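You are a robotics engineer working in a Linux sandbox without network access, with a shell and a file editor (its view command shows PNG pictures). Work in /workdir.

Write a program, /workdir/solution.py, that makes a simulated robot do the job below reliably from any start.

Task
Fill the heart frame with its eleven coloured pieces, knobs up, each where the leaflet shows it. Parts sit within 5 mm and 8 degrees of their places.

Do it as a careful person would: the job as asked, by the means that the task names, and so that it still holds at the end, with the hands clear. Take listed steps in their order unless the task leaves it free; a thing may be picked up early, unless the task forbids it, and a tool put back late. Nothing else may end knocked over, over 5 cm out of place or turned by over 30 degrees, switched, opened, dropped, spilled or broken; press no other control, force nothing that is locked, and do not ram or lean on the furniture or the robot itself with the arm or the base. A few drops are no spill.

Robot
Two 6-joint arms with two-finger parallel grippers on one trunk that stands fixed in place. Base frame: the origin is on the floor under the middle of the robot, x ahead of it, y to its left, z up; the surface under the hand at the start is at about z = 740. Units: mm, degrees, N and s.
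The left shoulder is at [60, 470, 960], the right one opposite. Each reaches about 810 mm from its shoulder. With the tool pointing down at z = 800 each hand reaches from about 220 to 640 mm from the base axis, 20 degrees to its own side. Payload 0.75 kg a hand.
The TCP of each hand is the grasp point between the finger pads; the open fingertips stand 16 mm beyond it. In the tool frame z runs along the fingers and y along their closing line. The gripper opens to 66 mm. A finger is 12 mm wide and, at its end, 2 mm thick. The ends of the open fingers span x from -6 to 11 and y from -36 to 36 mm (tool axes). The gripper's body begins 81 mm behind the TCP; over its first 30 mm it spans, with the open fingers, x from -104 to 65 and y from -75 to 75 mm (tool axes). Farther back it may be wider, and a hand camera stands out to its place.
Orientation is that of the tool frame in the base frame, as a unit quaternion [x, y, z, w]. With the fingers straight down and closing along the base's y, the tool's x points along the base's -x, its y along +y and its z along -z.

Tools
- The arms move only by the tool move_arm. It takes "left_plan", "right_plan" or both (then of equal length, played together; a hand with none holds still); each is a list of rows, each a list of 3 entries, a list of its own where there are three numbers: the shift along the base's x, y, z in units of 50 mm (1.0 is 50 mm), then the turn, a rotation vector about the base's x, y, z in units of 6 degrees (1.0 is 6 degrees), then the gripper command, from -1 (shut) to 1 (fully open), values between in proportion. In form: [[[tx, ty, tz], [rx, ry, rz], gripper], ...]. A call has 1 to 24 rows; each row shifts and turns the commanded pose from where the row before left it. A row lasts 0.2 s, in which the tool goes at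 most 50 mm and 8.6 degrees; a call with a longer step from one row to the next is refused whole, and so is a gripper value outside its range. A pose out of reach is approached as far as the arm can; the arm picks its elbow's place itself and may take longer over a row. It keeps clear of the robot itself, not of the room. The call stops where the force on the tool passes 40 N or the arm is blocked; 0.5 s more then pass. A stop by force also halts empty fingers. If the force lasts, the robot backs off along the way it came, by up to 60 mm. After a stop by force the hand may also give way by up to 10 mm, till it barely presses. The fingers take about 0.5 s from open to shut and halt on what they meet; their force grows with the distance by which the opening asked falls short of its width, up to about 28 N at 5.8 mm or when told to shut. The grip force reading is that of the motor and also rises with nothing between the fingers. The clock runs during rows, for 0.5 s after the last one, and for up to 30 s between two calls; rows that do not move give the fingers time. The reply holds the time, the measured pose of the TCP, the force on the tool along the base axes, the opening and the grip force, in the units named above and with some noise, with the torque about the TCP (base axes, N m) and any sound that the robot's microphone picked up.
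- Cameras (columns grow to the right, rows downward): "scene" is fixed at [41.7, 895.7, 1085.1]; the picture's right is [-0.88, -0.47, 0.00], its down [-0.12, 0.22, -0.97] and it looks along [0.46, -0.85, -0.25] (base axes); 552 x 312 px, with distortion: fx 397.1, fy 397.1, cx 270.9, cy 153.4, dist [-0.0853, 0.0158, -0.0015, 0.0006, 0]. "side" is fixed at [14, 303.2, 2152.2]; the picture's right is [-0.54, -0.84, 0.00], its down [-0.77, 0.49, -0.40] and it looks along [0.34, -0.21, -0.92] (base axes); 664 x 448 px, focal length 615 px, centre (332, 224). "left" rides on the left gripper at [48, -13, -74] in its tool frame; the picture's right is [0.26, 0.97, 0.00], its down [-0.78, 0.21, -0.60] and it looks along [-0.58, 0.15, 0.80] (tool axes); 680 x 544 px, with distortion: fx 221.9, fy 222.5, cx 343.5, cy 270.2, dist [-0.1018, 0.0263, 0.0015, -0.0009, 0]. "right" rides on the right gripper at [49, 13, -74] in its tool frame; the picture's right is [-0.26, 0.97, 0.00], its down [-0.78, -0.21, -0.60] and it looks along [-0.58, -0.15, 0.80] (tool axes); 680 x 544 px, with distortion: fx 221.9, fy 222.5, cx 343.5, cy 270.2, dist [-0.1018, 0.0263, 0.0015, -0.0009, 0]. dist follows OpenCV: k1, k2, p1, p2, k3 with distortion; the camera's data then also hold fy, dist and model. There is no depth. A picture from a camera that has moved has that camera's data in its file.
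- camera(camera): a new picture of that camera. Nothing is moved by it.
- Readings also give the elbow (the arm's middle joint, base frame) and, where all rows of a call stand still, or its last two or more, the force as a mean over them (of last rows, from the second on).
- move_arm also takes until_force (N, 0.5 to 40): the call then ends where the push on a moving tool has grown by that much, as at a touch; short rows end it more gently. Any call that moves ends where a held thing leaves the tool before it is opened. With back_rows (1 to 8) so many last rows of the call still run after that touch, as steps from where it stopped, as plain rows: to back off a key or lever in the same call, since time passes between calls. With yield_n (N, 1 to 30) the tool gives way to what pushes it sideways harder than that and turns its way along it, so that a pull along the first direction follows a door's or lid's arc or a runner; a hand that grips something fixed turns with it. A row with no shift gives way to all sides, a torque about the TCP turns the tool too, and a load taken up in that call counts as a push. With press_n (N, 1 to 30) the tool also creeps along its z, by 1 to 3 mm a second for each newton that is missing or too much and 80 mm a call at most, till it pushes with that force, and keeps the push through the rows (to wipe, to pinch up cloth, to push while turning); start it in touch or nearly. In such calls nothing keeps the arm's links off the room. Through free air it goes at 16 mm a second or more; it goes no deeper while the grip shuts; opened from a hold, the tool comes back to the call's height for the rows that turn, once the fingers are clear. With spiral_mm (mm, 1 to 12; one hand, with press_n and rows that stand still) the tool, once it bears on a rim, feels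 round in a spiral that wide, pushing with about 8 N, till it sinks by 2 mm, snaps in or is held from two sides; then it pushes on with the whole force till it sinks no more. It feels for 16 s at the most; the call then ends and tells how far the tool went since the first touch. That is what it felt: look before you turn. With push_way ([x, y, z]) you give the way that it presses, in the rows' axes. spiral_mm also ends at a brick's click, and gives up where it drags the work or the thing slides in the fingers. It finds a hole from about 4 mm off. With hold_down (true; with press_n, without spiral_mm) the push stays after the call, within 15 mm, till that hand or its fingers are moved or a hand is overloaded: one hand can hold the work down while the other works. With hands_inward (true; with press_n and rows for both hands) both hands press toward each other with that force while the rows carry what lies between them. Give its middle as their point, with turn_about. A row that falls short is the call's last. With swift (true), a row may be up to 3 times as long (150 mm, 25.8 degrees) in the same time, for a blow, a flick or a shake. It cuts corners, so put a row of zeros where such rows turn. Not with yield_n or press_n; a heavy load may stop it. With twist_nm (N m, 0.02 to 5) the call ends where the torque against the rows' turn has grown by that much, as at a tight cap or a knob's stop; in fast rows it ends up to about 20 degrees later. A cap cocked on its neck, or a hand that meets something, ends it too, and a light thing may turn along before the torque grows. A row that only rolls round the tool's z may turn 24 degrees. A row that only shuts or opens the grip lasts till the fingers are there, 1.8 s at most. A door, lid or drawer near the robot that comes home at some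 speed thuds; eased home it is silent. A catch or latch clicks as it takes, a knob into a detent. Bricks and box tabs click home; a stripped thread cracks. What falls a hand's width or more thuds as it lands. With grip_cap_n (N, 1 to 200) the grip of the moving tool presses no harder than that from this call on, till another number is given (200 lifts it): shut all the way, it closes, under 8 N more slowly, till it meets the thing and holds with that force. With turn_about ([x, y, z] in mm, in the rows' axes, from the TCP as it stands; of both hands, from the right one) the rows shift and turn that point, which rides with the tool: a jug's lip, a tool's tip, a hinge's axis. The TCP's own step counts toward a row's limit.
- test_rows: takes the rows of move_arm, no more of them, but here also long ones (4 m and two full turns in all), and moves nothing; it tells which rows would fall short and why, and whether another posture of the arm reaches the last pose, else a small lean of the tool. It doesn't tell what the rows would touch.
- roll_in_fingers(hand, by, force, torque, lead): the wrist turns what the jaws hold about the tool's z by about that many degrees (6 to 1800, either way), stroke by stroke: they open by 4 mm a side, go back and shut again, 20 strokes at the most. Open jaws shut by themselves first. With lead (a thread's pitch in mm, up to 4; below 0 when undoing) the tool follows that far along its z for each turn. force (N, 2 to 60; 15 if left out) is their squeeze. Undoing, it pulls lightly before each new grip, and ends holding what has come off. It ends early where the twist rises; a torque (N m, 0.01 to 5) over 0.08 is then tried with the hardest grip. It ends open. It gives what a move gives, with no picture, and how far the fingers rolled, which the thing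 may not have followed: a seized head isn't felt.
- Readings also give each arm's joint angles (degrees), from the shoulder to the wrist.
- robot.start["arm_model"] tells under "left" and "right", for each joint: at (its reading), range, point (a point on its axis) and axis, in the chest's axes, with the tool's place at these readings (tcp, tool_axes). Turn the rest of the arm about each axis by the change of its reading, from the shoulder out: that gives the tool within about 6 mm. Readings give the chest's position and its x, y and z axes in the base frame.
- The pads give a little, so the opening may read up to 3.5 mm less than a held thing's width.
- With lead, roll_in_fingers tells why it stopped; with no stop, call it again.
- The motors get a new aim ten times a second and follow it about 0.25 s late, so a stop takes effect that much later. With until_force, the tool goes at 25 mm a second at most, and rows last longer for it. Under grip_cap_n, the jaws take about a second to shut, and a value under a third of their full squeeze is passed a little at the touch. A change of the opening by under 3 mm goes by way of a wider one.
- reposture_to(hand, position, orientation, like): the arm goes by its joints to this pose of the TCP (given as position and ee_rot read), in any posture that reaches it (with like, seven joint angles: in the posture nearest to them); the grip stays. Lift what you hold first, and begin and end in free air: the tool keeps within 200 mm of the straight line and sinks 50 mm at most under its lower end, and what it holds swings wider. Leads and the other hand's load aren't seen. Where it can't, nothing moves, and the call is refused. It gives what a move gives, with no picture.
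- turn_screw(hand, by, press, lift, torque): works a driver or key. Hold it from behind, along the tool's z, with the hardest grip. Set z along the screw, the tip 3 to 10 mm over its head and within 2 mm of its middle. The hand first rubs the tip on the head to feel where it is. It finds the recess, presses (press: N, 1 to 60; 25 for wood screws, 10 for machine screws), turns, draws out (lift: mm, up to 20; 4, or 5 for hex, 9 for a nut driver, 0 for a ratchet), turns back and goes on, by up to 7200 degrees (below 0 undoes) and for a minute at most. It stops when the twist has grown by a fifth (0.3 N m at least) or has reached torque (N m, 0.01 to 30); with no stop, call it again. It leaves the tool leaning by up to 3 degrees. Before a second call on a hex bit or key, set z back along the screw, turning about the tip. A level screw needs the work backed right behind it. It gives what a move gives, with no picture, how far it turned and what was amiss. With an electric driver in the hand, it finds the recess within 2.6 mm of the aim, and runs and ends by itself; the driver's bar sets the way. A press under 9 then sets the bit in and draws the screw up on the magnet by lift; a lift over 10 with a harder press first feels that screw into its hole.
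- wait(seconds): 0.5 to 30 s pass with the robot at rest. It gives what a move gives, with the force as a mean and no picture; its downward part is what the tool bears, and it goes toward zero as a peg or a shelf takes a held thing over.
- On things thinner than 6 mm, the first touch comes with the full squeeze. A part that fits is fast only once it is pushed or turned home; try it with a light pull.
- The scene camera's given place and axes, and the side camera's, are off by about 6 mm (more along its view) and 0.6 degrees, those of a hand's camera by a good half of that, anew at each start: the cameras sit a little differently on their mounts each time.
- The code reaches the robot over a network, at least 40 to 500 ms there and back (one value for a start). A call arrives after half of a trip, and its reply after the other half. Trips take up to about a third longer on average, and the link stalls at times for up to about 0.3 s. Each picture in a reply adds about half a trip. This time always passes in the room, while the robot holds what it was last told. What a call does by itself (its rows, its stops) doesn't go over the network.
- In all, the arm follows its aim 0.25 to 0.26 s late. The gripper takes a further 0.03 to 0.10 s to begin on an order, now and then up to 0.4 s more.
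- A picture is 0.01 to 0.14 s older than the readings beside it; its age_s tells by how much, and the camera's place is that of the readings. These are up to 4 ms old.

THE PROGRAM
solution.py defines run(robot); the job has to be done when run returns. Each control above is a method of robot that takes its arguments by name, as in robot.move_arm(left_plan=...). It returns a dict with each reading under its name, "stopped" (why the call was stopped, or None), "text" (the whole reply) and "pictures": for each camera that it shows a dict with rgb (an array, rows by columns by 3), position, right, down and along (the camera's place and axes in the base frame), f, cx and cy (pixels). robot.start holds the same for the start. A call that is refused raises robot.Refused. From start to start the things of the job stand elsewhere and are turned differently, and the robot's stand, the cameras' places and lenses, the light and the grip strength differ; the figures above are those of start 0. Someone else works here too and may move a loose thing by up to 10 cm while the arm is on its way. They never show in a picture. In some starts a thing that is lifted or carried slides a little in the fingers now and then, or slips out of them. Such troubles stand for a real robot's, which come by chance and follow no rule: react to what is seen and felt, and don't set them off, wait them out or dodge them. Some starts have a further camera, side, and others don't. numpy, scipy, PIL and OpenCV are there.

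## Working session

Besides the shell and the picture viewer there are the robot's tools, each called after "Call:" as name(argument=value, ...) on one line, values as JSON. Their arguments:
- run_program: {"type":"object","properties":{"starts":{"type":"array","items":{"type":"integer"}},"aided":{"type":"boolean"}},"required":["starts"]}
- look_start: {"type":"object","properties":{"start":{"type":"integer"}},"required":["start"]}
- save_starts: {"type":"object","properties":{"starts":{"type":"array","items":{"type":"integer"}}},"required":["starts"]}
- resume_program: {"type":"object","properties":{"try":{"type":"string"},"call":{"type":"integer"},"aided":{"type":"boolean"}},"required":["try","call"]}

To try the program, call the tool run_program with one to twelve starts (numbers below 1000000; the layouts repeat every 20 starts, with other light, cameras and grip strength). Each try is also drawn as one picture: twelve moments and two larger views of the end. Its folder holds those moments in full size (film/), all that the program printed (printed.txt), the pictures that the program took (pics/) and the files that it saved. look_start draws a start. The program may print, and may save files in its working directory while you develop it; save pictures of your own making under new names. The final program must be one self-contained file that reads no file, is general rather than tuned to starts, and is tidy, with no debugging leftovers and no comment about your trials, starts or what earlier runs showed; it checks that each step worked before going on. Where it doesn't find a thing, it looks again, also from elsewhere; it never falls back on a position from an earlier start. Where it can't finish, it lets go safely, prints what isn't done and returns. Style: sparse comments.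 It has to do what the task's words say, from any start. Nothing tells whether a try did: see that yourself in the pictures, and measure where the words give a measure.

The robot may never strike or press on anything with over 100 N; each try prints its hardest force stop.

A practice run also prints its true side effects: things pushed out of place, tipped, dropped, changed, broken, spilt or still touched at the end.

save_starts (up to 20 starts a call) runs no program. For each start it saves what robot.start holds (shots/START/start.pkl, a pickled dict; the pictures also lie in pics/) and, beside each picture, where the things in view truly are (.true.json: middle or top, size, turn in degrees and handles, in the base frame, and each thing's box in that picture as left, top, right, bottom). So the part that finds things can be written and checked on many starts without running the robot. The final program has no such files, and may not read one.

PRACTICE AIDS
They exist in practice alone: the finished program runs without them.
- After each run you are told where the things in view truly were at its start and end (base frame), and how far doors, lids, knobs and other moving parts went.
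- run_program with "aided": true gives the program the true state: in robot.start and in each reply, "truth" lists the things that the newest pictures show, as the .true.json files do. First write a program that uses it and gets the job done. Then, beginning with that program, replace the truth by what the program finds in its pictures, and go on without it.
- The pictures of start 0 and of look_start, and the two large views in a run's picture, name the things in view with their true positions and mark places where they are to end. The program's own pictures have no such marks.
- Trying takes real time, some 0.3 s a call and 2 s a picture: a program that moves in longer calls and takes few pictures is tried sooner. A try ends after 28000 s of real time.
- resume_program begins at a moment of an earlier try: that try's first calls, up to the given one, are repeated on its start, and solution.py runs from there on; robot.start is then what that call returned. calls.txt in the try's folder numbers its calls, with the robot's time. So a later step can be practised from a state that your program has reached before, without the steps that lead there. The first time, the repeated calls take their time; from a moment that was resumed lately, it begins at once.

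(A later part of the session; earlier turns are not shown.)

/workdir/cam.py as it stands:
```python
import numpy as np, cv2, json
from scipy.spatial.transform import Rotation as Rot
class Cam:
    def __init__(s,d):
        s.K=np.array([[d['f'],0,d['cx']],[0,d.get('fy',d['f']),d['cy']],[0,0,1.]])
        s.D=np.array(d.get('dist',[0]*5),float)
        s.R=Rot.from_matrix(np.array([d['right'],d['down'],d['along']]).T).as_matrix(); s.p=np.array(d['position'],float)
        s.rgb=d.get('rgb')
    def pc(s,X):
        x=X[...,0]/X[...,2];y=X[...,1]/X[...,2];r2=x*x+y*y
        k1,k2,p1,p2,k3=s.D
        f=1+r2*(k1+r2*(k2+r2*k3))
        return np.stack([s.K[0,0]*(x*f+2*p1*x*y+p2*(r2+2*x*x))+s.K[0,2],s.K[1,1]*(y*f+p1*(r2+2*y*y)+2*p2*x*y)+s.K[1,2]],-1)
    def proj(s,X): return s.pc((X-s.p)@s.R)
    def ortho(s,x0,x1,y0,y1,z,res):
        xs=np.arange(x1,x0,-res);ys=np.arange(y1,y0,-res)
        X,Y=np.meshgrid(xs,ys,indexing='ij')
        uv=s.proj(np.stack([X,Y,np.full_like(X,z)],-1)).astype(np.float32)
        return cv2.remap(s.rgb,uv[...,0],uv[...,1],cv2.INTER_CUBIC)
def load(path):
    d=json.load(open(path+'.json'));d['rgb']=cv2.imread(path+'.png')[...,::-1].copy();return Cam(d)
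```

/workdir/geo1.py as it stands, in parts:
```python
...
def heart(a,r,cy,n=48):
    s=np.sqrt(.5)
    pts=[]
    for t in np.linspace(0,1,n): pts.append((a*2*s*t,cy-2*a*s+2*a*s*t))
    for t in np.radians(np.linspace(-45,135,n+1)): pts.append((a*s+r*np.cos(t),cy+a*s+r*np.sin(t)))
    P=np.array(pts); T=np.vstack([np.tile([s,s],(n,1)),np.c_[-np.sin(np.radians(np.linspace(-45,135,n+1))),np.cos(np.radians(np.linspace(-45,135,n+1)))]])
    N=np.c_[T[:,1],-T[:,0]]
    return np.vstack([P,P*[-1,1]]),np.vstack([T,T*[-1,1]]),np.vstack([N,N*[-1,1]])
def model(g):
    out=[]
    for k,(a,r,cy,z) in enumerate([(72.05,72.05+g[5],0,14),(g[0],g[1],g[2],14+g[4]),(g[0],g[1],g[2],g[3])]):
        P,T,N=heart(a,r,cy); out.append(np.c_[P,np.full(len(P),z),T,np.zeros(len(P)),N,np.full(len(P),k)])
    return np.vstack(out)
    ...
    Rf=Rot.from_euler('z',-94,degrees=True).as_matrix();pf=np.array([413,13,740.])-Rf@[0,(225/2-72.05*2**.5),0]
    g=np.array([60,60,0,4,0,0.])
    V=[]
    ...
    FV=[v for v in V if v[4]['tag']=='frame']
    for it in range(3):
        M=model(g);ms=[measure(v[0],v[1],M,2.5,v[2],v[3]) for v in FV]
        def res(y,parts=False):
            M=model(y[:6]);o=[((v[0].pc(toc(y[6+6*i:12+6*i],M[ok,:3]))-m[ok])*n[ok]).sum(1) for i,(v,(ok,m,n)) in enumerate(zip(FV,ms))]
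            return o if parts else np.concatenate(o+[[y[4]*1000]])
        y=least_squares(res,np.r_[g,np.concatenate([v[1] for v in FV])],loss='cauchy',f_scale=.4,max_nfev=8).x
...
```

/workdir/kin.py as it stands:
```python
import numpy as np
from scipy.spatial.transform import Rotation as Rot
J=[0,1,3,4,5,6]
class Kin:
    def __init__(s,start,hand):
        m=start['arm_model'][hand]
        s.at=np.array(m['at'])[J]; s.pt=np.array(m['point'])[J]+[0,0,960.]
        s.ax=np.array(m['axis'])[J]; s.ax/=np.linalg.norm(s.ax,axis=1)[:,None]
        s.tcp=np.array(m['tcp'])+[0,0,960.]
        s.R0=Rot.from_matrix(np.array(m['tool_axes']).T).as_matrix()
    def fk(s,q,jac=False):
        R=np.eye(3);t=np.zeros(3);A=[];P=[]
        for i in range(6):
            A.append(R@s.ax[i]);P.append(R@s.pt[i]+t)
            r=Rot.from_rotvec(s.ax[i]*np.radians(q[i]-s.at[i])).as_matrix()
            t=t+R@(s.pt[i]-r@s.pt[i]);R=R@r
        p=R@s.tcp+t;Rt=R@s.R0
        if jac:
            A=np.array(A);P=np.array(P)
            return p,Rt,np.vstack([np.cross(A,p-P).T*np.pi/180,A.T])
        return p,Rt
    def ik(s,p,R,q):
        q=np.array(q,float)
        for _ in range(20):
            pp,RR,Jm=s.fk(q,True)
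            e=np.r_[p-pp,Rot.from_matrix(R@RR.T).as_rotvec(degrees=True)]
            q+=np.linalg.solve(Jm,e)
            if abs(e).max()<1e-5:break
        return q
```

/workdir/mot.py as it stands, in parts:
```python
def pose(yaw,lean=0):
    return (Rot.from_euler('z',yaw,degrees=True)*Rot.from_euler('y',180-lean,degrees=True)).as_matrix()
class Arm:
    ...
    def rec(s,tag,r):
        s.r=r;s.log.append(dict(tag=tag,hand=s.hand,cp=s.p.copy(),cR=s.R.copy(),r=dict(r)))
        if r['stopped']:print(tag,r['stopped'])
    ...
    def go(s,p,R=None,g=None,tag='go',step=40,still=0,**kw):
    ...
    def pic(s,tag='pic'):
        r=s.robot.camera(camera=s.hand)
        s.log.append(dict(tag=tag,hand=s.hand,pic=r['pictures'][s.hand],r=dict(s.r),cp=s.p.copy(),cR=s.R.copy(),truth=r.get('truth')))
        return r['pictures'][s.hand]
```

View /workdir/tmp/b.png

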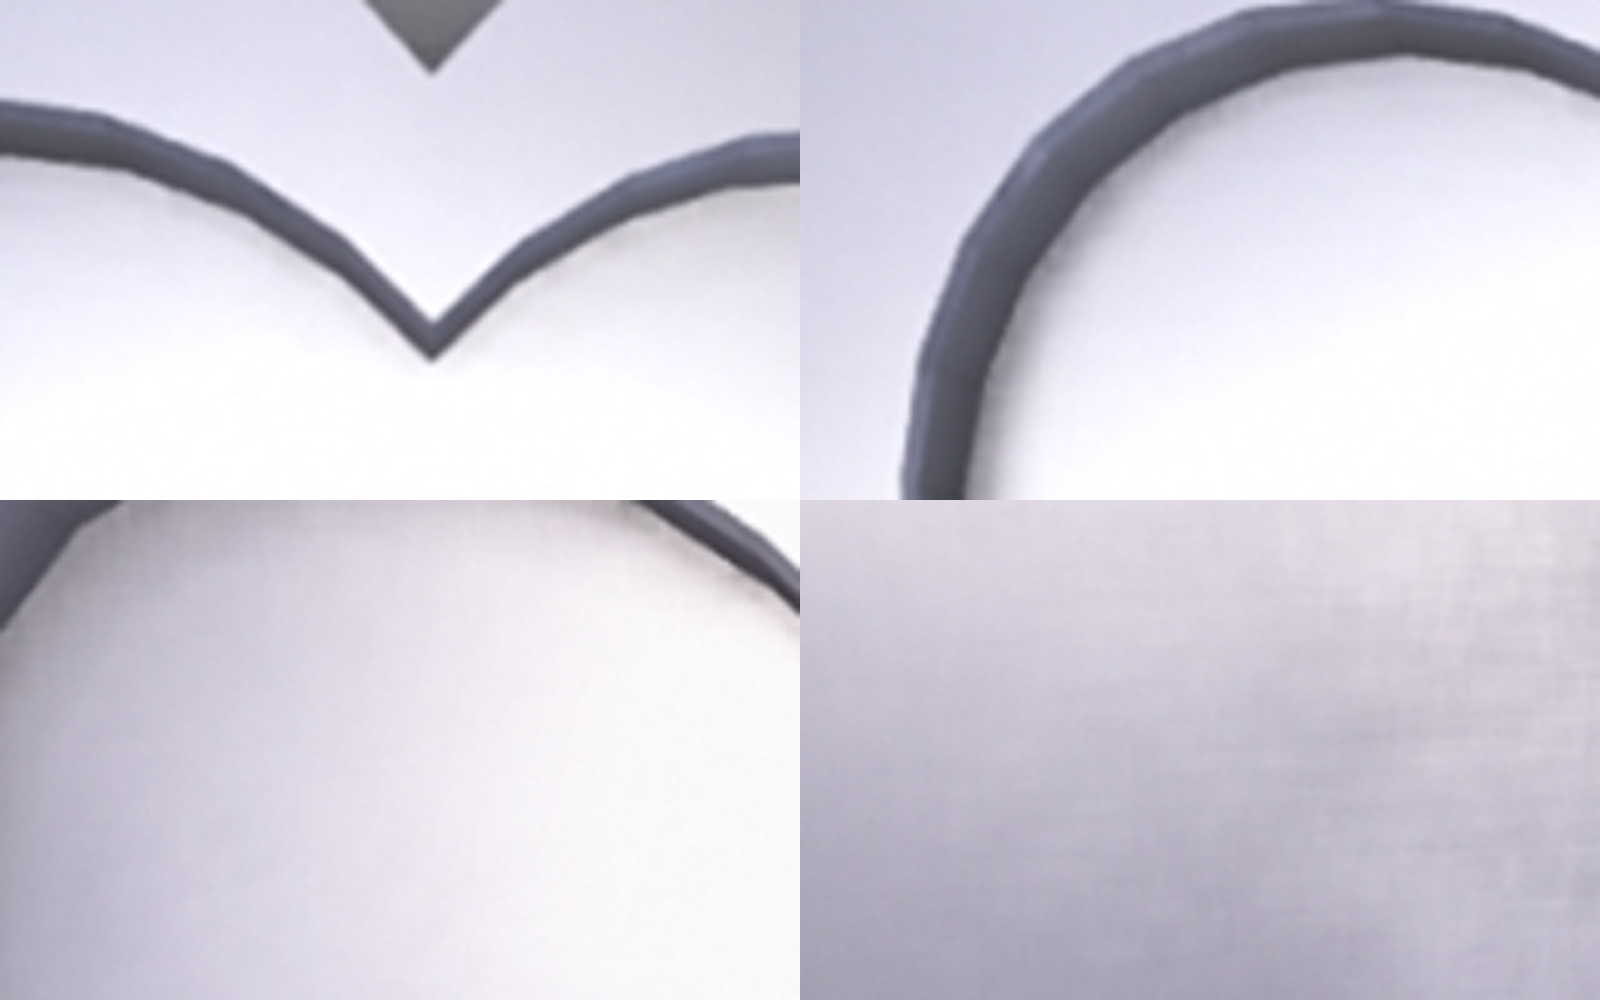

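View /workdir/tmp/a.png

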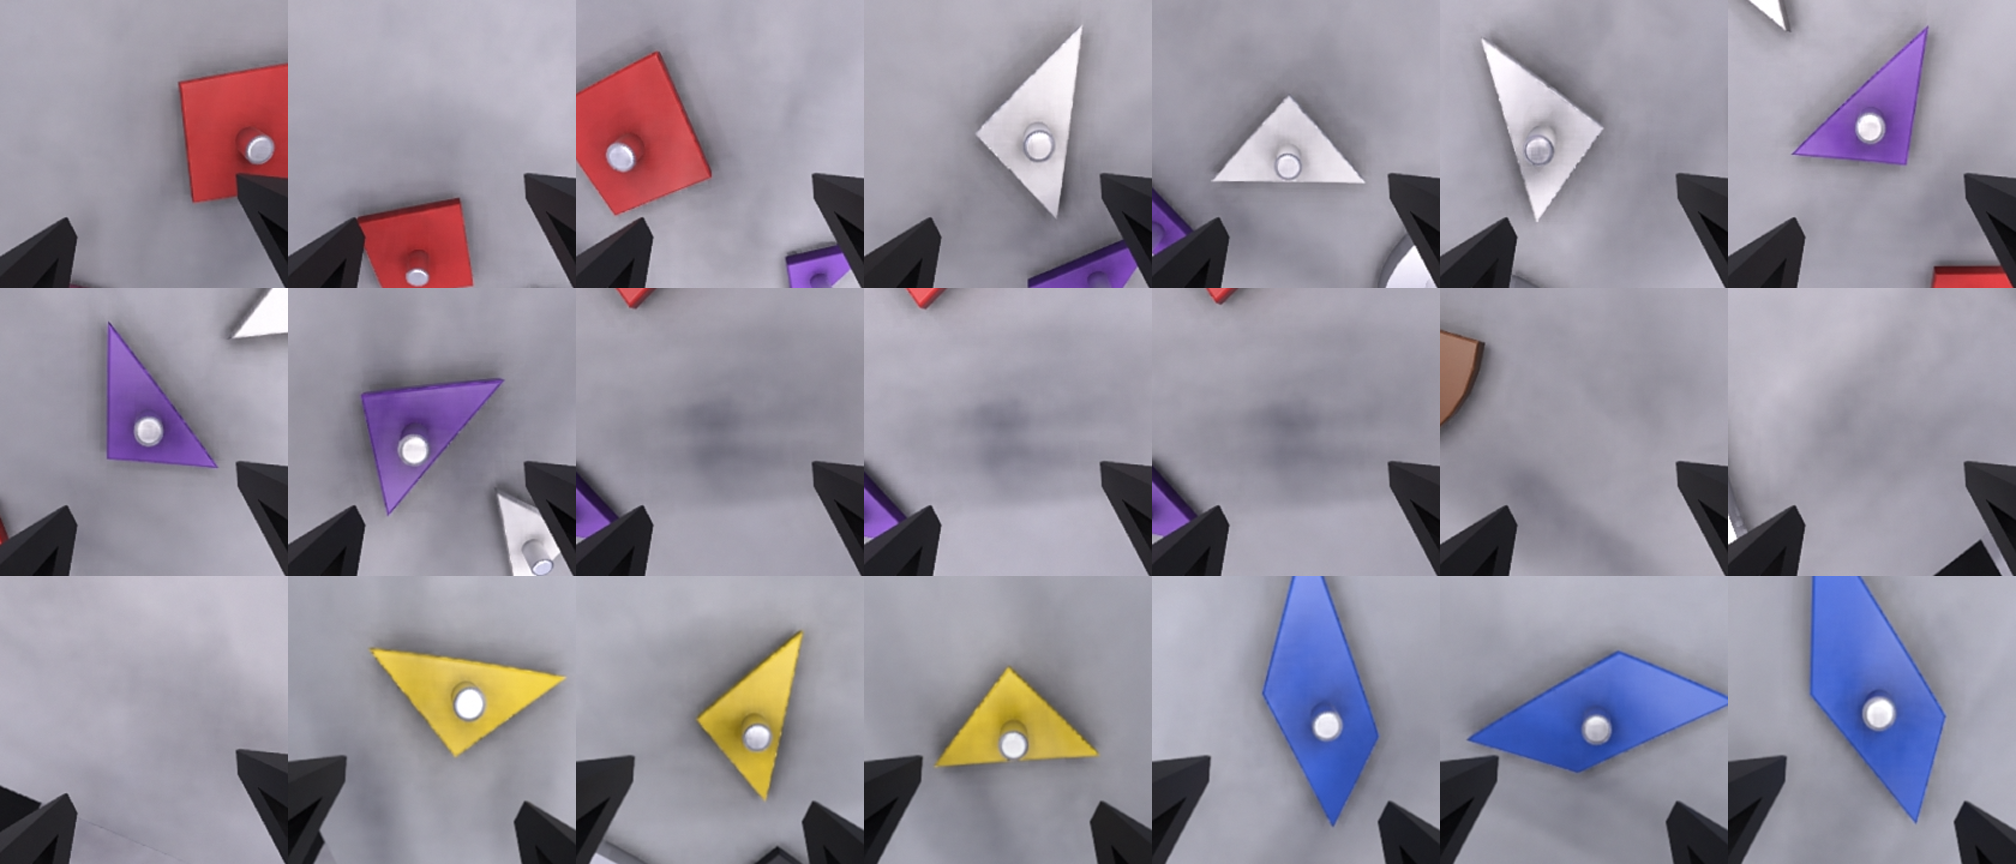

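```bash
cd /workdir; python3 - <<'EOF'
s=open('geo1.py').read()
s=s.replace("def model(g):","""def heartp(a,r,cy,seg=16,off=0):
    P,T,N=heart(a,r,cy)
    n=48;ang=np.radians(np.linspace(0,180,n+1));w=np.pi/seg
    f=np.cos(w/2)/np.cos((ang%w)-w/2)
    for b in (n,3*n+1): P[b:b+n+1]+=N[b:b+n+1]*(r*(f-1))[:,None]
    return P+N*off,T,N
def model(g):""")
s=s.replace("[(72.05,72.05+g[5],0,14),(g[0],g[1],g[2],14+g[4]),(g[0],g[1],g[2],g[3])]","[(72.05,72.05+g[5],0,14),(g[0],g[1],g[2],14),(g[0],g[1],g[2],g[3])]").replace("heart(a,r,cy); out","heartp(a,r,cy,16,g[4]*(k==1)); out").replace("o+[[y[4]*1000]]","o").replace("g=np.array([60,60,0,4,0,0.])","g=np.array([58,58,0,4,1.5,0.])").replace("[[0,2]]","[[0,2,4]][:,48:]").replace("range(3):\n        M=model(g);ms","range(4):\n        M=model(g);ms")
open('geo1.py','w').write(s)
EOF
time python3 geo1.py 2>&1 | grep -v Warn
cat > an1.py <<'EOF'
import pickle,numpy as np
from kin import *
from cam import *
from scipy.optimize import least_squares
np.set_printoptions(precision=2,suppress=True,linewidth=200)
V,Rf,pf=pickle.load(open('tmp/views3.pkl','rb'))
s=pickle.load(open('shots/0/start.pkl','rb'));KK={h:Kin(s,h) for h in('left','right')}
for e in V:
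    h=e['hand'];K=KK[h];r=e['r'];c=Cam(e['pic']);x=e['x']
    Rc=Rf@Rot.from_rotvec(x[:3]).as_matrix().T;pc=pf-Rc@x[3:]
    pt=np.array(r[h+'_position']);Rt=Rot.from_quat(r[h+'_ee_rot']).as_matrix()
    dR=Rc@c.R.T;ptrue=pc+dR@(pt-c.p)
    q=K.ik(pt,Rt,np.array(r[h+'_joint angles'])[J]);qt=K.ik(ptrue,dR@Rt,q)
    e['q']=q;e['ptrue']=ptrue;e['Rtrue']=dR@Rt
    if h=='left' or e['tag']=='frame': print(h[0],e['tag'][:2],q,ptrue-pt,Rot.from_matrix(dR).as_rotvec(degrees=True))
pickle.dump(V,open('tmp/views3b.pkl','wb'))
EOF
python3 an1.py
```

```text
[58.46 58.13  0.06  5.56  0.5   0.02] [0.22 0.43 0.27 0.19 0.18 0.14 0.22 0.33 0.45 1.27 0.34 0.26 0.31 0.14 0.21 0.26 0.23 0.27 0.17 0.25 0.25 0.19 0.4  0.39 0.26 0.56]
[57.99 57.96  0.08  6.2   0.95 -0.02] [0.13 0.14 0.17 0.13 0.11 0.13 0.13 0.67 0.15 0.77 0.15 0.11 0.15 0.12 0.2  0.14 0.15 0.14 0.15 0.14 0.15 0.17 0.46 0.33 0.15 0.14]
[57.98 57.97  0.08  6.2   0.96 -0.02] [0.14 0.14 0.17 0.13 0.11 0.13 0.12 0.34 0.15 0.82 0.14 0.12 0.14 0.12 0.2  0.14 0.14 0.12 0.15 0.14 0.16 0.18 0.5  0.35 0.15 0.14]
[57.98 57.97  0.08  6.2   0.96 -0.02] [0.14 0.13 0.17 0.13 0.11 0.14 0.12 0.4  0.15 0.83 0.15 0.12 0.14 0.12 0.19 0.15 0.14 0.12 0.15 0.14 0.16 0.18 0.5  0.34 0.15 0.14]
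[[-0.05 -0.03 -0.    0.06 -0.1  -0.03  0.04  0.04 -0.11 -0.03 -0.04  0.06  0.08 -0.03 -0.02  0.07 -0.04 -0.01  0.09 -0.01  0.03  0.19  0.05  0.14  0.24  0.08  0.06  0.24  0.07  0.04  0.08  0.07
   0.02  0.06  0.03 -0.06  0.18 -0.07 -0.12 -0.02 -0.05 -0.1  -0.16 -0.2  -0.21 -0.15 -0.22 -0.21 -0.39]
 [ 0.02  0.96  1.12  1.54  1.39  0.48  0.96  1.04  1.4   0.1   0.09  0.01  1.45  1.29  1.16  1.43  1.27  1.19  1.43  1.04  0.73  0.86  0.53  0.09  0.54  0.24  0.21  0.52  0.29  0.4   0.7   0.49
   0.81  0.9   0.86  0.8   0.71  1.07  0.49  0.61  1.14  1.19  1.15  1.32  1.01  0.41  0.13  0.13  0.96]
 [-0.02 -0.04  0.06  0.06 -0.   -0.02  0.03  0.   -0.04 -0.11 -0.03  0.   -0.   -0.06 -0.15  0.02 -0.06 -0.01 -0.03 -0.03 -0.05  0.03 -0.04 -0.05  0.05 -0.13 -0.03  0.01 -0.12 -0.11 -0.04 -0.04
  -0.03 -0.03  0.01 -0.09 -0.05 -0.01 -0.03 -0.04 -0.12 -0.09 -0.05 -0.16 -0.11 -0.07 -0.07 -0.18 -0.48]]
l fr [51.99 55.07 42.84  0.24 83.15 51.69] [-0.73 -3.59 -5.78] [-1.62 -1.2   1.56]
l fr [49.81 50.1  61.21  0.04 71.04  4.84] [ 0.76 -3.41 -5.56] [-1.33 -0.97  1.47]
l fr [ 52.52  49.93  60.     0.06  72.04 -47.19] [ 0.37 -4.88 -5.73] [-0.8  -1.31  1.56]
l fr [  52.52   49.92   60.04   -0.01   71.46 -107.12] [-0.54 -5.63 -6.12] [-0.83 -1.85  1.57]
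l fr [  54.03   49.8    60.51   -6.02   62.96 -143.21] [-1.55 -6.2  -4.62] [-1.28 -2.04  1.33]
l fr [  52.7    52.01   60.55   -4.7    44.47 -169.66] [-1.15 -6.39 -2.72] [-1.8  -1.6   1.31]
l fr [  49.87   52.09   59.96   -1.7    55.04 -174.07] [-1.18 -5.67 -3.58] [-1.56 -2.01  1.47]
l fr [ 52.84  51.18  59.1    0.12  72.06 -67.75] [ 0.04 -5.   -5.83] [-0.73 -1.45  1.5 ]
l fr [51.55 46.41 68.66 -1.18 57.67  6.56] [ 0.7  -4.06 -4.18] [-1.54 -0.72  1.36]
l fr [52.55 51.1  59.89 -4.21 45.98  9.81] [ 0.33 -5.02 -2.37] [-1.76 -0.45  1.1 ]
l fr [52.17 48.94 63.24  0.09 69.88 91.36] [-1.34 -3.15 -5.21] [-2.3  -1.68  1.67]
l fr [ 52.21  48.84  63.41   0.11  70.24 141.8 ] [-1.71 -4.49 -5.75] [-1.48 -2.03  1.47]
l fr [48.93 48.88 60.59 -0.06 72.76 49.03] [ 0.18 -3.49 -5.05] [-1.56 -0.86  1.43]
l j0 [48.94 48.87 60.38 -0.08 72.82 48.69] [ 0.38 -3.39 -5.11] [-1.56 -0.87  1.44]
l j0 [49.32 48.86 60.3  -0.07 72.91 48.73] [-0.08 -3.52 -5.13] [-1.55 -1.09  1.5 ]
l j0 [49.83 48.72 60.5  -0.08 72.68 48.56] [ 0.24 -3.38 -5.01] [-1.55 -0.92  1.47]
l j0 [50.22 48.78 60.34 -0.07 72.78 48.6 ] [ 0.18 -3.38 -5.15] [-1.54 -0.93  1.48]
l j0 [50.22 48.83 60.2  -0.07 72.87 48.71] [-0.25 -3.6  -5.45] [-1.51 -1.24  1.51]
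l j0 [49.74 48.71 60.41 -0.09 72.62 48.58] [ 0.19 -3.47 -5.15] [-1.57 -0.93  1.46]
l j0 [49.09 48.76 59.97  0.07 73.   48.46] [ 0.18 -3.28 -4.95] [-1.55 -0.88  1.48]
l j0 [48.89 48.86 59.85  0.05 72.87 48.5 ] [ 0.32 -3.37 -4.94] [-1.57 -0.83  1.45]
l j0 [48.48 48.87 59.79  0.05 72.91 48.55] [ 0.45 -3.29 -4.72] [-1.57 -0.84  1.46]
l j0 [48.14 48.89 59.75  0.04 72.93 48.44] [ 0.58 -3.33 -5.08] [-1.56 -0.82  1.44]
l j0 [48.1  48.81 59.89  0.12 72.78 48.6 ] [ 0.64 -3.17 -4.94] [-1.56 -0.84  1.42]
l j0 [48.72 48.75 60.02 -0.04 72.73 48.69] [ 0.55 -3.35 -4.88] [-1.56 -0.87  1.45]
l j1 [48.7  48.72 60.05  0.05 72.8  48.64] [ 0.5  -3.41 -4.78] [-1.54 -0.87  1.45]
l j1 [48.66 48.71 60.01  0.14 72.92 48.58] [ 0.59 -3.52 -4.74] [-1.52 -0.85  1.45]
l j1 [48.69 48.52 59.81  0.13 73.15 48.72] [ 0.22 -3.39 -4.6 ] [-1.54 -0.95  1.47]
l j1 [48.7  48.08 59.76 -0.07 73.16 48.69] [ 0.3  -3.4  -4.94] [-1.52 -0.89  1.43]
l j1 [48.7  47.89 59.85  0.07 72.77 48.76] [ 0.44 -3.56 -5.13] [-1.55 -0.94  1.46]
l j1 [48.72 47.92 59.82 -0.01 72.87 48.8 ] [ 0.73 -3.52 -5.07] [-1.56 -0.82  1.44]
l j1 [48.74 47.93 59.82  0.08 72.93 48.79] [ 0.19 -3.6  -5.14] [-1.57 -0.95  1.46]
l j1 [48.74 48.19 59.78 -0.07 73.04 48.84] [ 0.44 -3.5  -4.98] [-1.54 -0.9   1.46]
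l j1 [48.75 48.46 59.83 -0.14 72.97 48.86] [ 0.44 -3.61 -4.86] [-1.54 -0.82  1.45]
l j1 [48.74 48.81 59.83 -0.04 72.85 48.82] [ 0.59 -3.42 -5.  ] [-1.56 -0.85  1.45]
l j1 [48.68 48.85 59.92  0.06 72.96 48.74] [ 0.43 -3.29 -4.94] [-1.56 -0.84  1.45]
l j1 [48.71 48.88 59.8  -0.01 73.13 48.79] [ 0.52 -3.27 -4.87] [-1.54 -0.83  1.44]
l j2 [48.67 48.88 59.6   0.05 73.09 48.73] [ 0.35 -3.24 -5.15] [-1.54 -0.88  1.44]
l j2 [48.72 48.88 58.89 -0.07 73.24 48.81] [ 0.42 -3.48 -4.99] [-1.55 -1.01  1.48]
l j2 [48.68 48.96 58.55  0.09 73.32 48.73] [ 0.23 -3.45 -4.9 ] [-1.54 -0.92  1.49]
l j2 [48.72 49.01 57.6  -0.04 73.67 48.8 ] [ 0.27 -3.47 -5.  ] [-1.6  -0.93  1.45]
l j2 [48.74 48.99 57.72 -0.06 73.25 48.83] [ 0.6  -3.63 -4.83] [-1.58 -0.91  1.43]
l j2 [48.71 48.93 58.47  0.14 73.03 48.75] [ 0.48 -3.54 -5.01] [-1.58 -0.85  1.44]
l j2 [48.74 48.84 59.37  0.17 72.7  48.3 ] [ 0.37 -3.43 -4.86] [-1.57 -0.87  1.46]
l j2 [48.73 48.82 59.88  0.04 72.71 48.45] [ 0.6  -3.33 -4.84] [-1.55 -0.84  1.45]
l j2 [48.73 48.85 60.2   0.16 72.92 48.41] [ 0.37 -3.33 -5.15] [-1.57 -0.85  1.45]
l j2 [48.75 48.8  60.29 -0.1  72.82 48.4 ] [ 0.63 -3.48 -5.08] [-1.53 -0.84  1.45]
l j2 [48.75 48.81 60.29 -0.09 72.96 48.4 ] [ 0.65 -3.43 -5.09] [-1.53 -0.81  1.45]
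l j2 [48.72 48.8  60.3  -0.01 72.87 48.34] [ 0.63 -3.47 -5.1 ] [-1.53 -0.81  1.46]
l j3 [48.72 48.81 60.22  0.33 72.92 48.35] [ 0.52 -3.09 -5.05] [-1.56 -0.91  1.46]
l j3 [48.74 48.87 59.95  0.58 73.04 48.52] [ 0.37 -3.31 -5.07] [-1.52 -0.95  1.5 ]
l j3 [48.73 48.84 59.99  1.   72.93 48.61] [ 0.16 -3.26 -5.1 ] [-1.51 -0.99  1.5 ]
l j3 [48.74 48.83 59.85  1.5  72.88 48.58] [ 0.17 -3.43 -5.2 ] [-1.51 -1.    1.52]
l j3 [48.77 48.76 59.97  1.41 72.76 48.64] [ 0.28 -3.45 -5.24] [-1.52 -0.96  1.52]
l j3 [48.71 48.81 59.89  0.98 72.73 48.6 ] [ 0.54 -3.48 -5.04] [-1.53 -0.89  1.5 ]
l j3 [48.71 48.74 60.06  0.89 72.56 48.62] [ 0.6  -3.46 -5.02] [-1.53 -0.89  1.49]
l j3 [48.72 48.74 60.01  0.23 72.97 48.61] [ 0.31 -3.43 -5.  ] [-1.56 -0.9   1.49]
l j3 [48.7  48.77 59.95 -0.28 73.02 48.52] [ 0.48 -3.25 -4.98] [-1.58 -0.87  1.46]
l j3 [48.69 48.76 59.96 -0.71 72.98 48.52] [ 0.59 -3.17 -4.68] [-1.58 -0.84  1.41]
l j3 [48.7  48.76 59.95 -0.62 73.07 48.62] [ 0.49 -3.22 -5.04] [-1.56 -0.83  1.42]
l j3 [48.69 48.74 59.94 -0.13 72.73 48.57] [ 0.4  -3.63 -5.15] [-1.54 -0.92  1.46]
l j4 [48.69 48.78 59.84  0.07 73.27 48.63] [ 0.33 -3.25 -4.91] [-1.55 -0.87  1.45]
l j4 [48.74 48.72 60.2   0.01 73.22 48.7 ] [ 0.1  -3.53 -5.15] [-1.55 -0.98  1.49]
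l j4 [48.69 48.73 60.19 -0.04 73.8  48.66] [ 0.4  -3.23 -5.06] [-1.55 -0.86  1.47]
l j4 [48.74 48.72 60.13  0.01 74.51 48.7 ] [ 0.49 -3.23 -5.33] [-1.53 -0.83  1.46]
l j4 [48.76 48.69 59.97 -0.02 74.37 48.73] [ 0.46 -3.06 -5.11] [-1.52 -0.84  1.47]
l j4 [48.68 48.77 59.75  0.14 74.34 48.71] [ 0.48 -3.47 -5.08] [-1.52 -0.93  1.48]
l j4 [48.69 48.72 59.8   0.11 73.85 48.74] [ 0.47 -3.17 -5.26] [-1.56 -0.83  1.44]
l j4 [48.7  48.7  59.83  0.14 73.12 48.62] [ 0.69 -3.34 -4.72] [-1.54 -0.77  1.44]
l j4 [48.71 48.75 59.72  0.11 72.69 48.63] [ 0.33 -3.37 -4.97] [-1.55 -0.89  1.44]
l j4 [48.71 48.69 59.81  0.08 72.17 48.65] [ 0.85 -3.57 -4.73] [-1.56 -0.81  1.43]
l j4 [48.71 48.66 59.92 -0.   72.17 48.67] [ 0.27 -3.41 -5.18] [-1.53 -1.06  1.49]
l j4 [48.69 48.7  60.    0.11 72.46 48.62] [ 0.76 -3.4  -4.83] [-1.57 -0.83  1.45]
l j5 [48.7  48.69 60.03 -0.03 72.93 48.67] [ 0.6  -3.35 -5.13] [-1.56 -0.84  1.45]
l j5 [48.72 48.75 59.81 -0.09 73.18 49.51] [ 0.61 -3.33 -5.03] [-1.55 -0.85  1.46]
l j5 [48.7  48.65 59.97  0.24 72.94 49.62] [ 0.4  -3.31 -5.02] [-1.54 -0.84  1.46]
l j5 [48.71 48.73 59.8   0.17 73.12 50.57] [ 0.55 -3.35 -5.19] [-1.53 -0.89  1.45]
l j5 [48.67 48.69 59.87  0.24 72.99 50.16] [ 0.44 -3.27 -5.  ] [-1.58 -0.85  1.46]
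l j5 [48.72 48.72 59.79  0.07 73.06 49.92] [ 0.24 -3.34 -5.08] [-1.55 -0.94  1.45]
l j5 [48.7  48.75 59.69  0.06 73.13 49.1 ] [ 0.45 -3.42 -5.05] [-1.55 -0.86  1.45]
l j5 [48.72 48.77 59.65 -0.03 73.07 48.92] [ 0.57 -3.39 -4.97] [-1.58 -0.84  1.46]
l j5 [48.69 48.68 59.86  0.21 72.86 48.25] [ 0.31 -3.35 -5.15] [-1.54 -0.92  1.46]
l j5 [48.7  48.7  59.82  0.03 72.88 47.85] [ 0.27 -3.32 -4.89] [-1.53 -0.93  1.48]
l j5 [48.7  48.69 59.82  0.03 72.9  47.85] [ 0.23 -3.29 -4.88] [-1.55 -0.9   1.47]
l j5 [48.69 48.71 59.79  0.03 72.91 48.19] [ 0.59 -3.21 -4.98] [-1.57 -0.84  1.45]
r fr [53.69 64.73 23.97  0.04 92.47 53.65] [ 0.07 -2.96  3.62] [ 0.38  0.24 -0.02]
r fr [51.55 55.35 51.22 -0.08 76.14  6.87] [ 0.87 -2.12  3.13] [ 0.79  0.13 -0.1 ]
r fr [ 54.24  55.22  49.3   -0.14  77.12 -45.42] [ 1.67 -1.08  3.26] [ 0.68  0.78 -0.07]
r fr [  54.25   55.17   49.64   -0.12   76.66 -105.25] [0.83 0.81 3.05] [ 0.29  1.01 -0.14]
r fr [  55.66   55.29   49.96   -6.13   68.31 -142.3 ] [-0.93  0.72  3.12] [-0.18  0.77 -0.22]
r fr [  54.32   56.81   50.83   -5.64   49.03 -167.7 ] [-1.4  -0.39  3.1 ] [-0.33  0.56 -0.21]
r fr [  51.1    56.84   49.76   -1.89   60.27 -173.16] [-1.78 -0.14  3.1 ] [-0.25  0.5  -0.21]
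r fr [ 54.39  56.72  48.45  -0.07  77.38 -66.14] [ 1.66 -0.05  3.2 ] [ 0.62  0.91 -0.07]
r fr [53.23 51.   60.24 -1.39 61.54  8.4 ] [ 0.76 -2.54  2.95] [ 0.76  0.06 -0.16]
r fr [54.37 57.46 47.84 -5.04 51.81 11.48] [ 0.49 -3.43  2.66] [ 0.79  0.04 -0.03]
r fr [53.88 54.16 53.62 -0.25 74.41 93.32] [-0.77 -1.78  3.64] [ 0.01  0.13 -0.11]
r fr [ 53.89  54.    53.8   -0.19  74.63 143.25] [-1.86  0.39  3.09] [-0.53  0.25 -0.16]
r fr [50.35 53.98 49.78  0.11 77.96 50.29] [-0.16 -2.53  3.26] [ 0.43  0.1  -0.05]
real	0m24.428s
user	0m27.222s
sys	0m0.621s
```

```bash
cd /workdir
cat kin.py mot.py > solution.py; cat >> solution.py <<'EOF'
import pickle
def run(robot):
    log=[]
    A={h:Arm(robot,h,log) for h in ('left','right')}
    rng=np.random.default_rng(0)
    try:
        a=A['left'];A['right'].go([330,-330,950])
        a.go([400,50,830],pose(-20),still=2)
        p0=a.p.copy();R0=a.R.copy()
        q0=a.K.ik(a.p,a.R,a.q())
        for j,amp in [(0,.1),(1,.3),(2,.2),(4,.2),(3,.2)]:
            for k in list(range(1,11))+list(range(9,-3,-1)):
                q=q0.copy();q[j]+=k*amp*(-1 if j in(1,2) else 1)
                a.go(*a.K.fk(q),tag=f'j{j}')
            a.go(p0,R0)
        for n in (1,3,8):
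          for rep in range(6):
            a.go(p0+[0,0,30],tag='up')
            a.go(p0,step=30.01/n,tag=f'down{n}')
        for rep in range(12):
            a.go(p0+[0,0,30]+np.r_[rng.normal(0,2,2),0],tag='up')
            a.go(a.p-[0,0,30],step=10,tag=f'downr')
        for i in range(3): a.go(a.p,tag='zero')
        a.rec('wait',robot.wait(seconds=10))
        a.rec('wait',robot.wait(seconds=20))
    finally:
      pickle.dump(log,open('log.pkl','wb'))
EOF
cat > an2.py <<'EOF'
import pickle,numpy as np,sys
from kin import *
np.set_printoptions(precision=2,suppress=True,linewidth=220)
s=pickle.load(open(f'shots/{sys.argv[2]}/start.pkl','rb'));KK={h:Kin(s,h) for h in('left','right')}
log=pickle.load(open(sys.argv[1]+'/log.pkl','rb'))
D=[]
for e in log:
    if 'pic' in e or e['hand']!='left': continue
    h=e['hand'];K=KK[h];r=e['r']
    q=np.array(r[h+'_joint angles'])[J]
    qm=K.ik(np.array(r[h+'_position']),Rot.from_quat(r[h+'_ee_rot']).as_matrix(),q)
    qc=K.ik(e['cp'],e['cR'],q)
    Jm=K.fk(q,True)[2];tau=Jm[:3].T@np.array(r[h+'_contact_force'])*180/np.pi/1000+Jm[3:].T@np.array(r[h+'_moment'])
    D.append((e['tag'],q,qm,qc,tau,np.array(r[h+'_position'])-e['cp']))
for j in range(6):
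    d=[x for x in D if x[0]==f'j{j}']
    if not d: continue
    print('joint',j,'q',d[0][1]);print(' cmd',np.array([x[3][j] for x in d])-d[0][3][j]);print(' q  ',np.array([x[1][j] for x in d])-d[0][3][j]);print(' qm ',np.array([x[2][j] for x in d])-d[0][3][j]);print(' tau',np.array([x[4][j] for x in d]))
E=np.array([x[3]-(x[1]+x[2])/2 for x in D]);T=np.array([x[4] for x in D])
for j in range(6):
    c=np.polyfit(E[:,j],T[:,j],1);print(j,c,np.std(T[:,j]-np.polyval(c,E[:,j])),np.corrcoef(E[:,j],T[:,j])[0,1])
for x in D:
    if x[0][0] in 'dzw':print(x[0],x[3]-(x[1]+x[2])/2,x[5])
EOF
```

```text
(no output)
```

Call:
run_program(starts=[0])

```text
start 0: the program ran to its end; ended at 213 s after 182 calls; force stops 0; side effects: none; picture: runs/004_start0/film.png
truly, at the start (base frame, mm): heart frame middle [413.0, 13.0, 747.0], turned -94.0 degrees; red square middle [665.0, -305.0, 754.0], turned 166.0 degrees; yellow triangle middle [328.0, 198.0, 754.0], turned -15.0 degrees; blue rhomboid middle [522.0, 451.0, 754.0], turned 150.0 degrees; white triangle middle [458.0, -205.0, 754.0], turned 127.0 degrees; green triangle middle [569.0, 203.0, 754.0], turned -107.0 degrees; purple triangle middle [551.0, -240.0, 754.0], turned -110.0 degrees; orange quadrant middle [602.0, 329.0, 754.0], turned 0.0 degrees; teal wedge middle [324.0, 341.0, 754.0], turned -73.0 degrees; pink wedge middle [609.0, -456.0, 754.0], turned 93.0 degrees; black quadrant middle [440.0, 210.0, 754.0], turned -94.0 degrees; brown quadrant middle [353.0, -268.0, 754.0], turned -111.0 degrees
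truly, at the end (base frame, mm): heart frame middle [413.0, 13.0, 747.0], turned -94.0 degrees; red square middle [665.0, -305.0, 754.0], turned 166.0 degrees; yellow triangle middle [328.0, 198.0, 754.0], turned -15.0 degrees; blue rhomboid middle [522.0, 451.0, 754.0], turned 150.0 degrees; white triangle middle [458.0, -205.0, 754.0], turned 127.0 degrees; green triangle middle [569.0, 203.0, 754.0], turned -107.0 degrees; purple triangle middle [551.0, -240.0, 754.0], turned -110.0 degrees; orange quadrant middle [602.0, 329.0, 754.0], turned 0.0 degrees; teal wedge middle [324.0, 341.0, 754.0], turned -73.0 degrees; pink wedge middle [609.0, -456.0, 754.0], turned 93.0 degrees; black quadrant middle [440.0, 210.0, 754.0], turned -94.0 degrees; brown quadrant middle [353.0, -268.0, 754.0], turned -111.0 degrees; leaflet middle [755.0, -9.0, 873.0], turned -87.0 degrees
```

```bash
cd /workdir; python3 an2.py runs/004_start0 0
```

```text
joint 0 q [50.9 44.9 64.6  0.6 70.8 30.8]
 cmd [ 0.   0.1  0.2  0.3  0.4  0.5  0.6  0.7  0.8  0.9  0.8  0.7  0.6  0.5  0.4  0.3  0.2  0.1 -0.  -0.1 -0.2 -0.3]
 q   [-0.2 -0.2  0.   0.   0.   0.3  0.3  0.3  0.5  0.5  0.5  0.5  0.5  0.5  0.4  0.2  0.1  0.1 -0.1 -0.1 -0.1 -0.2]
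 qm  [-0.22 -0.22 -0.04 -0.02  0.03  0.26  0.28  0.29  0.48  0.49  0.5   0.47  0.47  0.47  0.31  0.12  0.08  0.05 -0.14 -0.14 -0.16 -0.2 ]
 tau [ 0.33 -0.08 -0.09 -0.01 -0.34  0.02 -0.06 -0.44 -0.23 -0.3   0.32 -0.23  0.11  0.11 -0.14  0.73 -0.25 -0.19  0.05 -0.01  0.35  0.33]
joint 1 q [50.9 45.5 64.   0.5 70.8 30.9]
 cmd [ 0.  -0.3 -0.6 -0.9 -1.2 -1.5 -1.8 -2.1 -2.4 -2.7 -2.4 -2.1 -1.8 -1.5 -1.2 -0.9 -0.6 -0.3  0.   0.3  0.6  0.9]
 q   [ 0.02  0.02  0.02 -0.08 -0.08 -0.08 -0.38 -0.98 -1.08 -1.38 -1.38 -1.48 -1.48 -1.48 -1.48 -1.48 -1.28 -0.68 -0.68 -0.68 -0.38 -0.08]
 qm  [ 0.04 -0.    0.07 -0.01 -0.11 -0.16 -0.45 -1.03 -1.13 -1.29 -1.38 -1.47 -1.38 -1.49 -1.49 -1.45 -1.31 -0.71 -0.66 -0.58 -0.28 -0.08]
 tau [ 0.44  0.11  0.35  0.72  0.49  1.19  1.23 -0.15  0.44  0.74  0.27  0.48 -0.34  0.   -0.09 -0.58 -0.23  0.39 -0.36 -0.11 -0.51 -0.1 ]
joint 2 q [50.9 45.5 63.9  0.5 71.  30.8]
 cmd [ 0.  -0.2 -0.4 -0.6 -0.8 -1.  -1.2 -1.4 -1.6 -1.8 -1.6 -1.4 -1.2 -1.  -0.8 -0.6 -0.4 -0.2 -0.   0.2  0.4  0.6]
 q   [ 1.04  0.74  0.64  0.64  0.44  0.14  0.04  0.04 -0.46 -0.56 -0.56 -0.16 -0.06  0.04  0.14  0.44  0.44  0.74  0.84  1.24  1.24  1.54]
 qm  [ 1.14  0.7   0.67  0.51  0.43  0.1   0.06 -0.   -0.44 -0.56 -0.47 -0.09 -0.21 -0.07  0.12  0.5   0.31  0.78  0.83  1.25  1.27  1.37]
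 tau [ 0.79  1.1   1.22  0.13  1.25  1.16  0.05  1.25  0.87 -1.01 -1.19 -1.17  0.23 -0.89  0.01 -0.64  0.06 -1.25 -0.32 -1.45 -0.55 -0.92]
joint 3 q [50.8 45.6 64.   0.6 70.8 30.5]
 cmd [ 0.   0.2  0.4  0.6  0.8  1.   1.2  1.4  1.6  1.8  1.6  1.4  1.2  1.   0.8  0.6  0.4  0.2 -0.  -0.2 -0.4 -0.6]
 q   [0.38 0.38 0.58 0.78 0.98 1.18 1.38 1.58 1.78 1.88 1.88 1.88 1.88 1.78 1.58 1.48 0.88 0.88 0.88 0.18 0.18 0.18]
 qm  [0.46 0.46 0.63 0.8  1.07 1.15 1.41 1.58 1.67 1.84 1.85 1.85 1.84 1.84 1.66 1.49 0.9  0.9  0.82 0.12 0.13 0.13]
 tau [ 0.04  0.23  0.06  0.02 -0.12  0.04  0.03 -0.12 -0.03 -0.01  0.15 -0.06  0.03  0.01  0.   -0.02  0.02  0.19 -0.14 -0.13  0.03 -0.07]
joint 4 q [50.8 45.5 64.1  0.4 70.8 31. ]
 cmd [ 0.   0.2  0.4  0.6  0.8  1.   1.2  1.4  1.6  1.8  1.6  1.4  1.2  1.   0.8  0.6  0.4  0.2 -0.  -0.2 -0.4 -0.6]
 q   [-0.6 -0.6 -0.1 -0.   0.4  0.4  1.   1.1  1.3  1.3  1.3  1.3  1.   1.   1.   0.2  0.1  0.1  0.1 -0.5 -0.6 -0.8]
 qm  [-0.51 -0.51  0.03 -0.03  0.38  0.4   1.12  1.1   1.14  1.27  1.26  1.26  1.04  1.03  0.93  0.12  0.24  0.11  0.13 -0.65 -0.67 -0.8 ]
 tau [ 0.55 -0.11  0.65  0.3   0.74  0.29  0.92  0.62  0.53 -0.39  0.28  0.86 -0.18  0.69  0.81 -0.61 -0.19  0.39  0.56 -0.62  0.07  0.06]
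0 [-0.59  0.14] 0.26505911908802515 -0.17928689792392383
1 [-0.69  0.16] 0.43574823116460987 -0.7322067924704845
2 [-0.25 -0.18] 0.7100514933770712 -0.126227168994661
3 [0.06 0.03] 0.09603731524402069 0.07532585209755849
4 [-0.71  0.38] 0.4094386791133081 -0.46014580647897463
5 [-0.  0.] 0.02146077813918565 -0.008356218042603308
down1 [ 0.21  1.12 -0.87 -0.37  0.02  0.37] [-0.5  2.1  6.4]
down1 [ 0.19  1.28 -1.06 -0.37  0.09  0.35] [-1.1  2.2  6.8]
down1 [ 0.2   1.18 -0.99 -0.37  0.13  0.36] [-0.8  2.2  6. ]
down1 [ 0.18  1.06 -0.9  -0.33  0.25  0.21] [-0.5  1.4  5.5]
down1 [ 0.18  1.09 -1.28 -0.38  0.64  0.29] [-1.   1.8  3.9]
down1 [ 0.18  0.99 -1.35 -0.38  0.75  0.29] [-1.   1.7  2.8]
down3 [ 0.18  1.21 -1.57 -0.38  0.81  0.29] [-1.5  2.2  3.8]
down3 [ 0.17  0.76 -0.72 -0.38  0.46  0.27] [-0.3  0.4  3.5]
down3 [ 0.29  0.94 -0.63 -0.38  0.19  0.34] [0.8 1.4 5.5]
down3 [ 0.29  0.92 -0.7  -0.38  0.28  0.34] [0.8 1.4 4.9]
down3 [ 0.21  0.82 -0.52 -0.34  0.23  0.24] [0.7 0.8 5.3]
down3 [ 0.22  0.81 -0.54 -0.39  0.32  0.27] [0.8 0.6 4.7]
down8 [ 0.19  0.87 -0.75 -0.33  0.3   0.23] [0.  1.3 4.3]
down8 [ 0.2   0.81 -0.68 -0.39  0.4   0.26] [0.5 0.5 4.4]
down8 [ 0.2   0.77 -0.65 -0.38  0.38  0.25] [0.3 0.8 3.9]
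down8 [ 0.22  0.59 -0.47 -0.43  0.42  0.29] [0.8 0.3 3.2]
down8 [ 0.2   0.75 -0.84 -0.38  0.59  0.25] [0.  0.9 2.7]
down8 [ 0.18  0.71 -0.94 -0.38  0.63  0.23] [-0.3  0.9  2.3]
downr [ 0.17  0.88 -1.01 -0.38  0.58  0.22] [-0.65  1.06  3.4 ]
downr [ 0.07  0.63 -0.8  -0.38  0.61  0.12] [-0.78 -0.01  2.2 ]
downr [ 0.25  0.69 -1.06 -0.43  0.91  0.32] [0.17 1.28 0.9 ]
downr [ 0.04  0.69 -0.83 -0.38  0.63  0.09] [-1.21 -0.19  2.1 ]
downr [ 0.29  0.66 -0.71 -0.38  0.55  0.34] [1.21 1.13 2.6 ]
downr [ 0.1   1.   -1.26 -0.42  0.75  0.17] [-1.45  1.02  2.9 ]
downr [ 0.31  0.91 -1.24 -0.38  0.78  0.36] [0.25 2.34 2.5 ]
downr [ 0.21  0.61 -0.77 -0.42  0.65  0.27] [0.19 0.46 2.2 ]
downr [ 0.03  0.53 -0.5  -0.38  0.43  0.08] [-0.61 -0.77  2.7 ]
downr [ 0.05  0.74 -0.98 -0.33  0.61  0.08] [-1.52  0.41  2.1 ]
downr [ 0.14  0.87 -1.1  -0.43  0.72  0.21] [-0.94  0.77  2.6 ]
downr [ 0.37  0.8  -0.89 -0.43  0.52  0.44] [1.13 1.9  3.3 ]
zero [ 0.35  0.74 -0.91 -0.37  0.54  0.4 ] [0.73 2.3  2.4 ]
zero [ 0.35  0.74 -0.98 -0.37  0.56  0.4 ] [0.63 2.3  2.2 ]
zero [ 0.35  0.74 -1.02 -0.37  0.59  0.4 ] [0.53 2.4  1.9 ]
wait [ 0.27  0.62 -1.23 -0.37  0.7   0.43] [-0.47  3.   -0.2 ]
wait [ 0.28  0.38 -1.16 -0.4   0.69  0.44] [-0.77  3.1  -2.1 ]
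```

```bash
cd /workdir; cat kin.py mot.py > solution.py; cat >> solution.py <<'EOF'
import pickle
def run(robot):
    log=[]
    A={h:Arm(robot,h,log) for h in ('left','right')}
    def pos(a): return np.array(a.r[a.hand+'_position'])
    def show(a,t): r=a.r;h=a.hand;print(t,pos(a),r[h+'_contact_force'],r[h+'_width'],r[h+'_gripper_force'],r['stopped'])
    def servo(a,p,n=3,**kw):
        for i in range(n):
            a.go(a.p+(np.array(p)-pos(a)),step=10,**kw)
        show(a,'servo')
    try:
        a=A['left'];b=A['right']
        Rl=Rot.from_rotvec([1.4,1,0],degrees=True).as_matrix()
        k=np.array([328,198])+Rot.from_euler('z',-15,degrees=True).apply([0,6.7,0])[:2]+[0,3.5]
        a.go([k[0],k[1],830],Rl@pose(0),g=0);a.pic('a')
        servo(a,[k[0],k[1],800],2);a.pic('b')
        servo(a,[k[0],k[1],776],2);a.pic('c')
        a.go(a.p,g=-1,still=3);show(a,'shut');a.pic('d');print(a.r['text'])
        a.go(a.p+[0,0,40],step=10);show(a,'lift');a.pic('e')
        a.go([370,60,880],step=30);a.pic('f')
        b.go([370,-130,900],pose(90,50));b.pic('g')
        b.go([370,-60,900],pose(90,50));b.pic('g');show(b,'b')
        b.go([370,-30,875],pose(90,60));b.pic('g');show(b,'b')
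        a.go(a.p,Rl@pose(-60));b.pic('g')
        a.go(a.p,Rl@pose(60));b.pic('g')
        b.go([330,-300,950],pose(0))
        a.go([400,13,830],Rl@pose(11));a.pic('h')
        servo(a,[400,13,795],2);a.pic('i')
        for i in range(10):
            a.go(a.p-[0,0,2]);show(a,'down')
        a.pic('j')
        a.go(a.p+[0,0,6]);show(a,'up')
        for i in range(16):
            a.go(a.p-[5 if i<8 else 2,0,0]);show(a,'push')
            if i%4==3:a.pic('k')
        a.go(a.p,g=0);show(a,'open');a.pic('l')
        a.go(a.p+[0,0,60]);a.pic('m')
    finally:
      pickle.dump(log,open('log.pkl','wb'))
EOF
```

```text
(no output)
```

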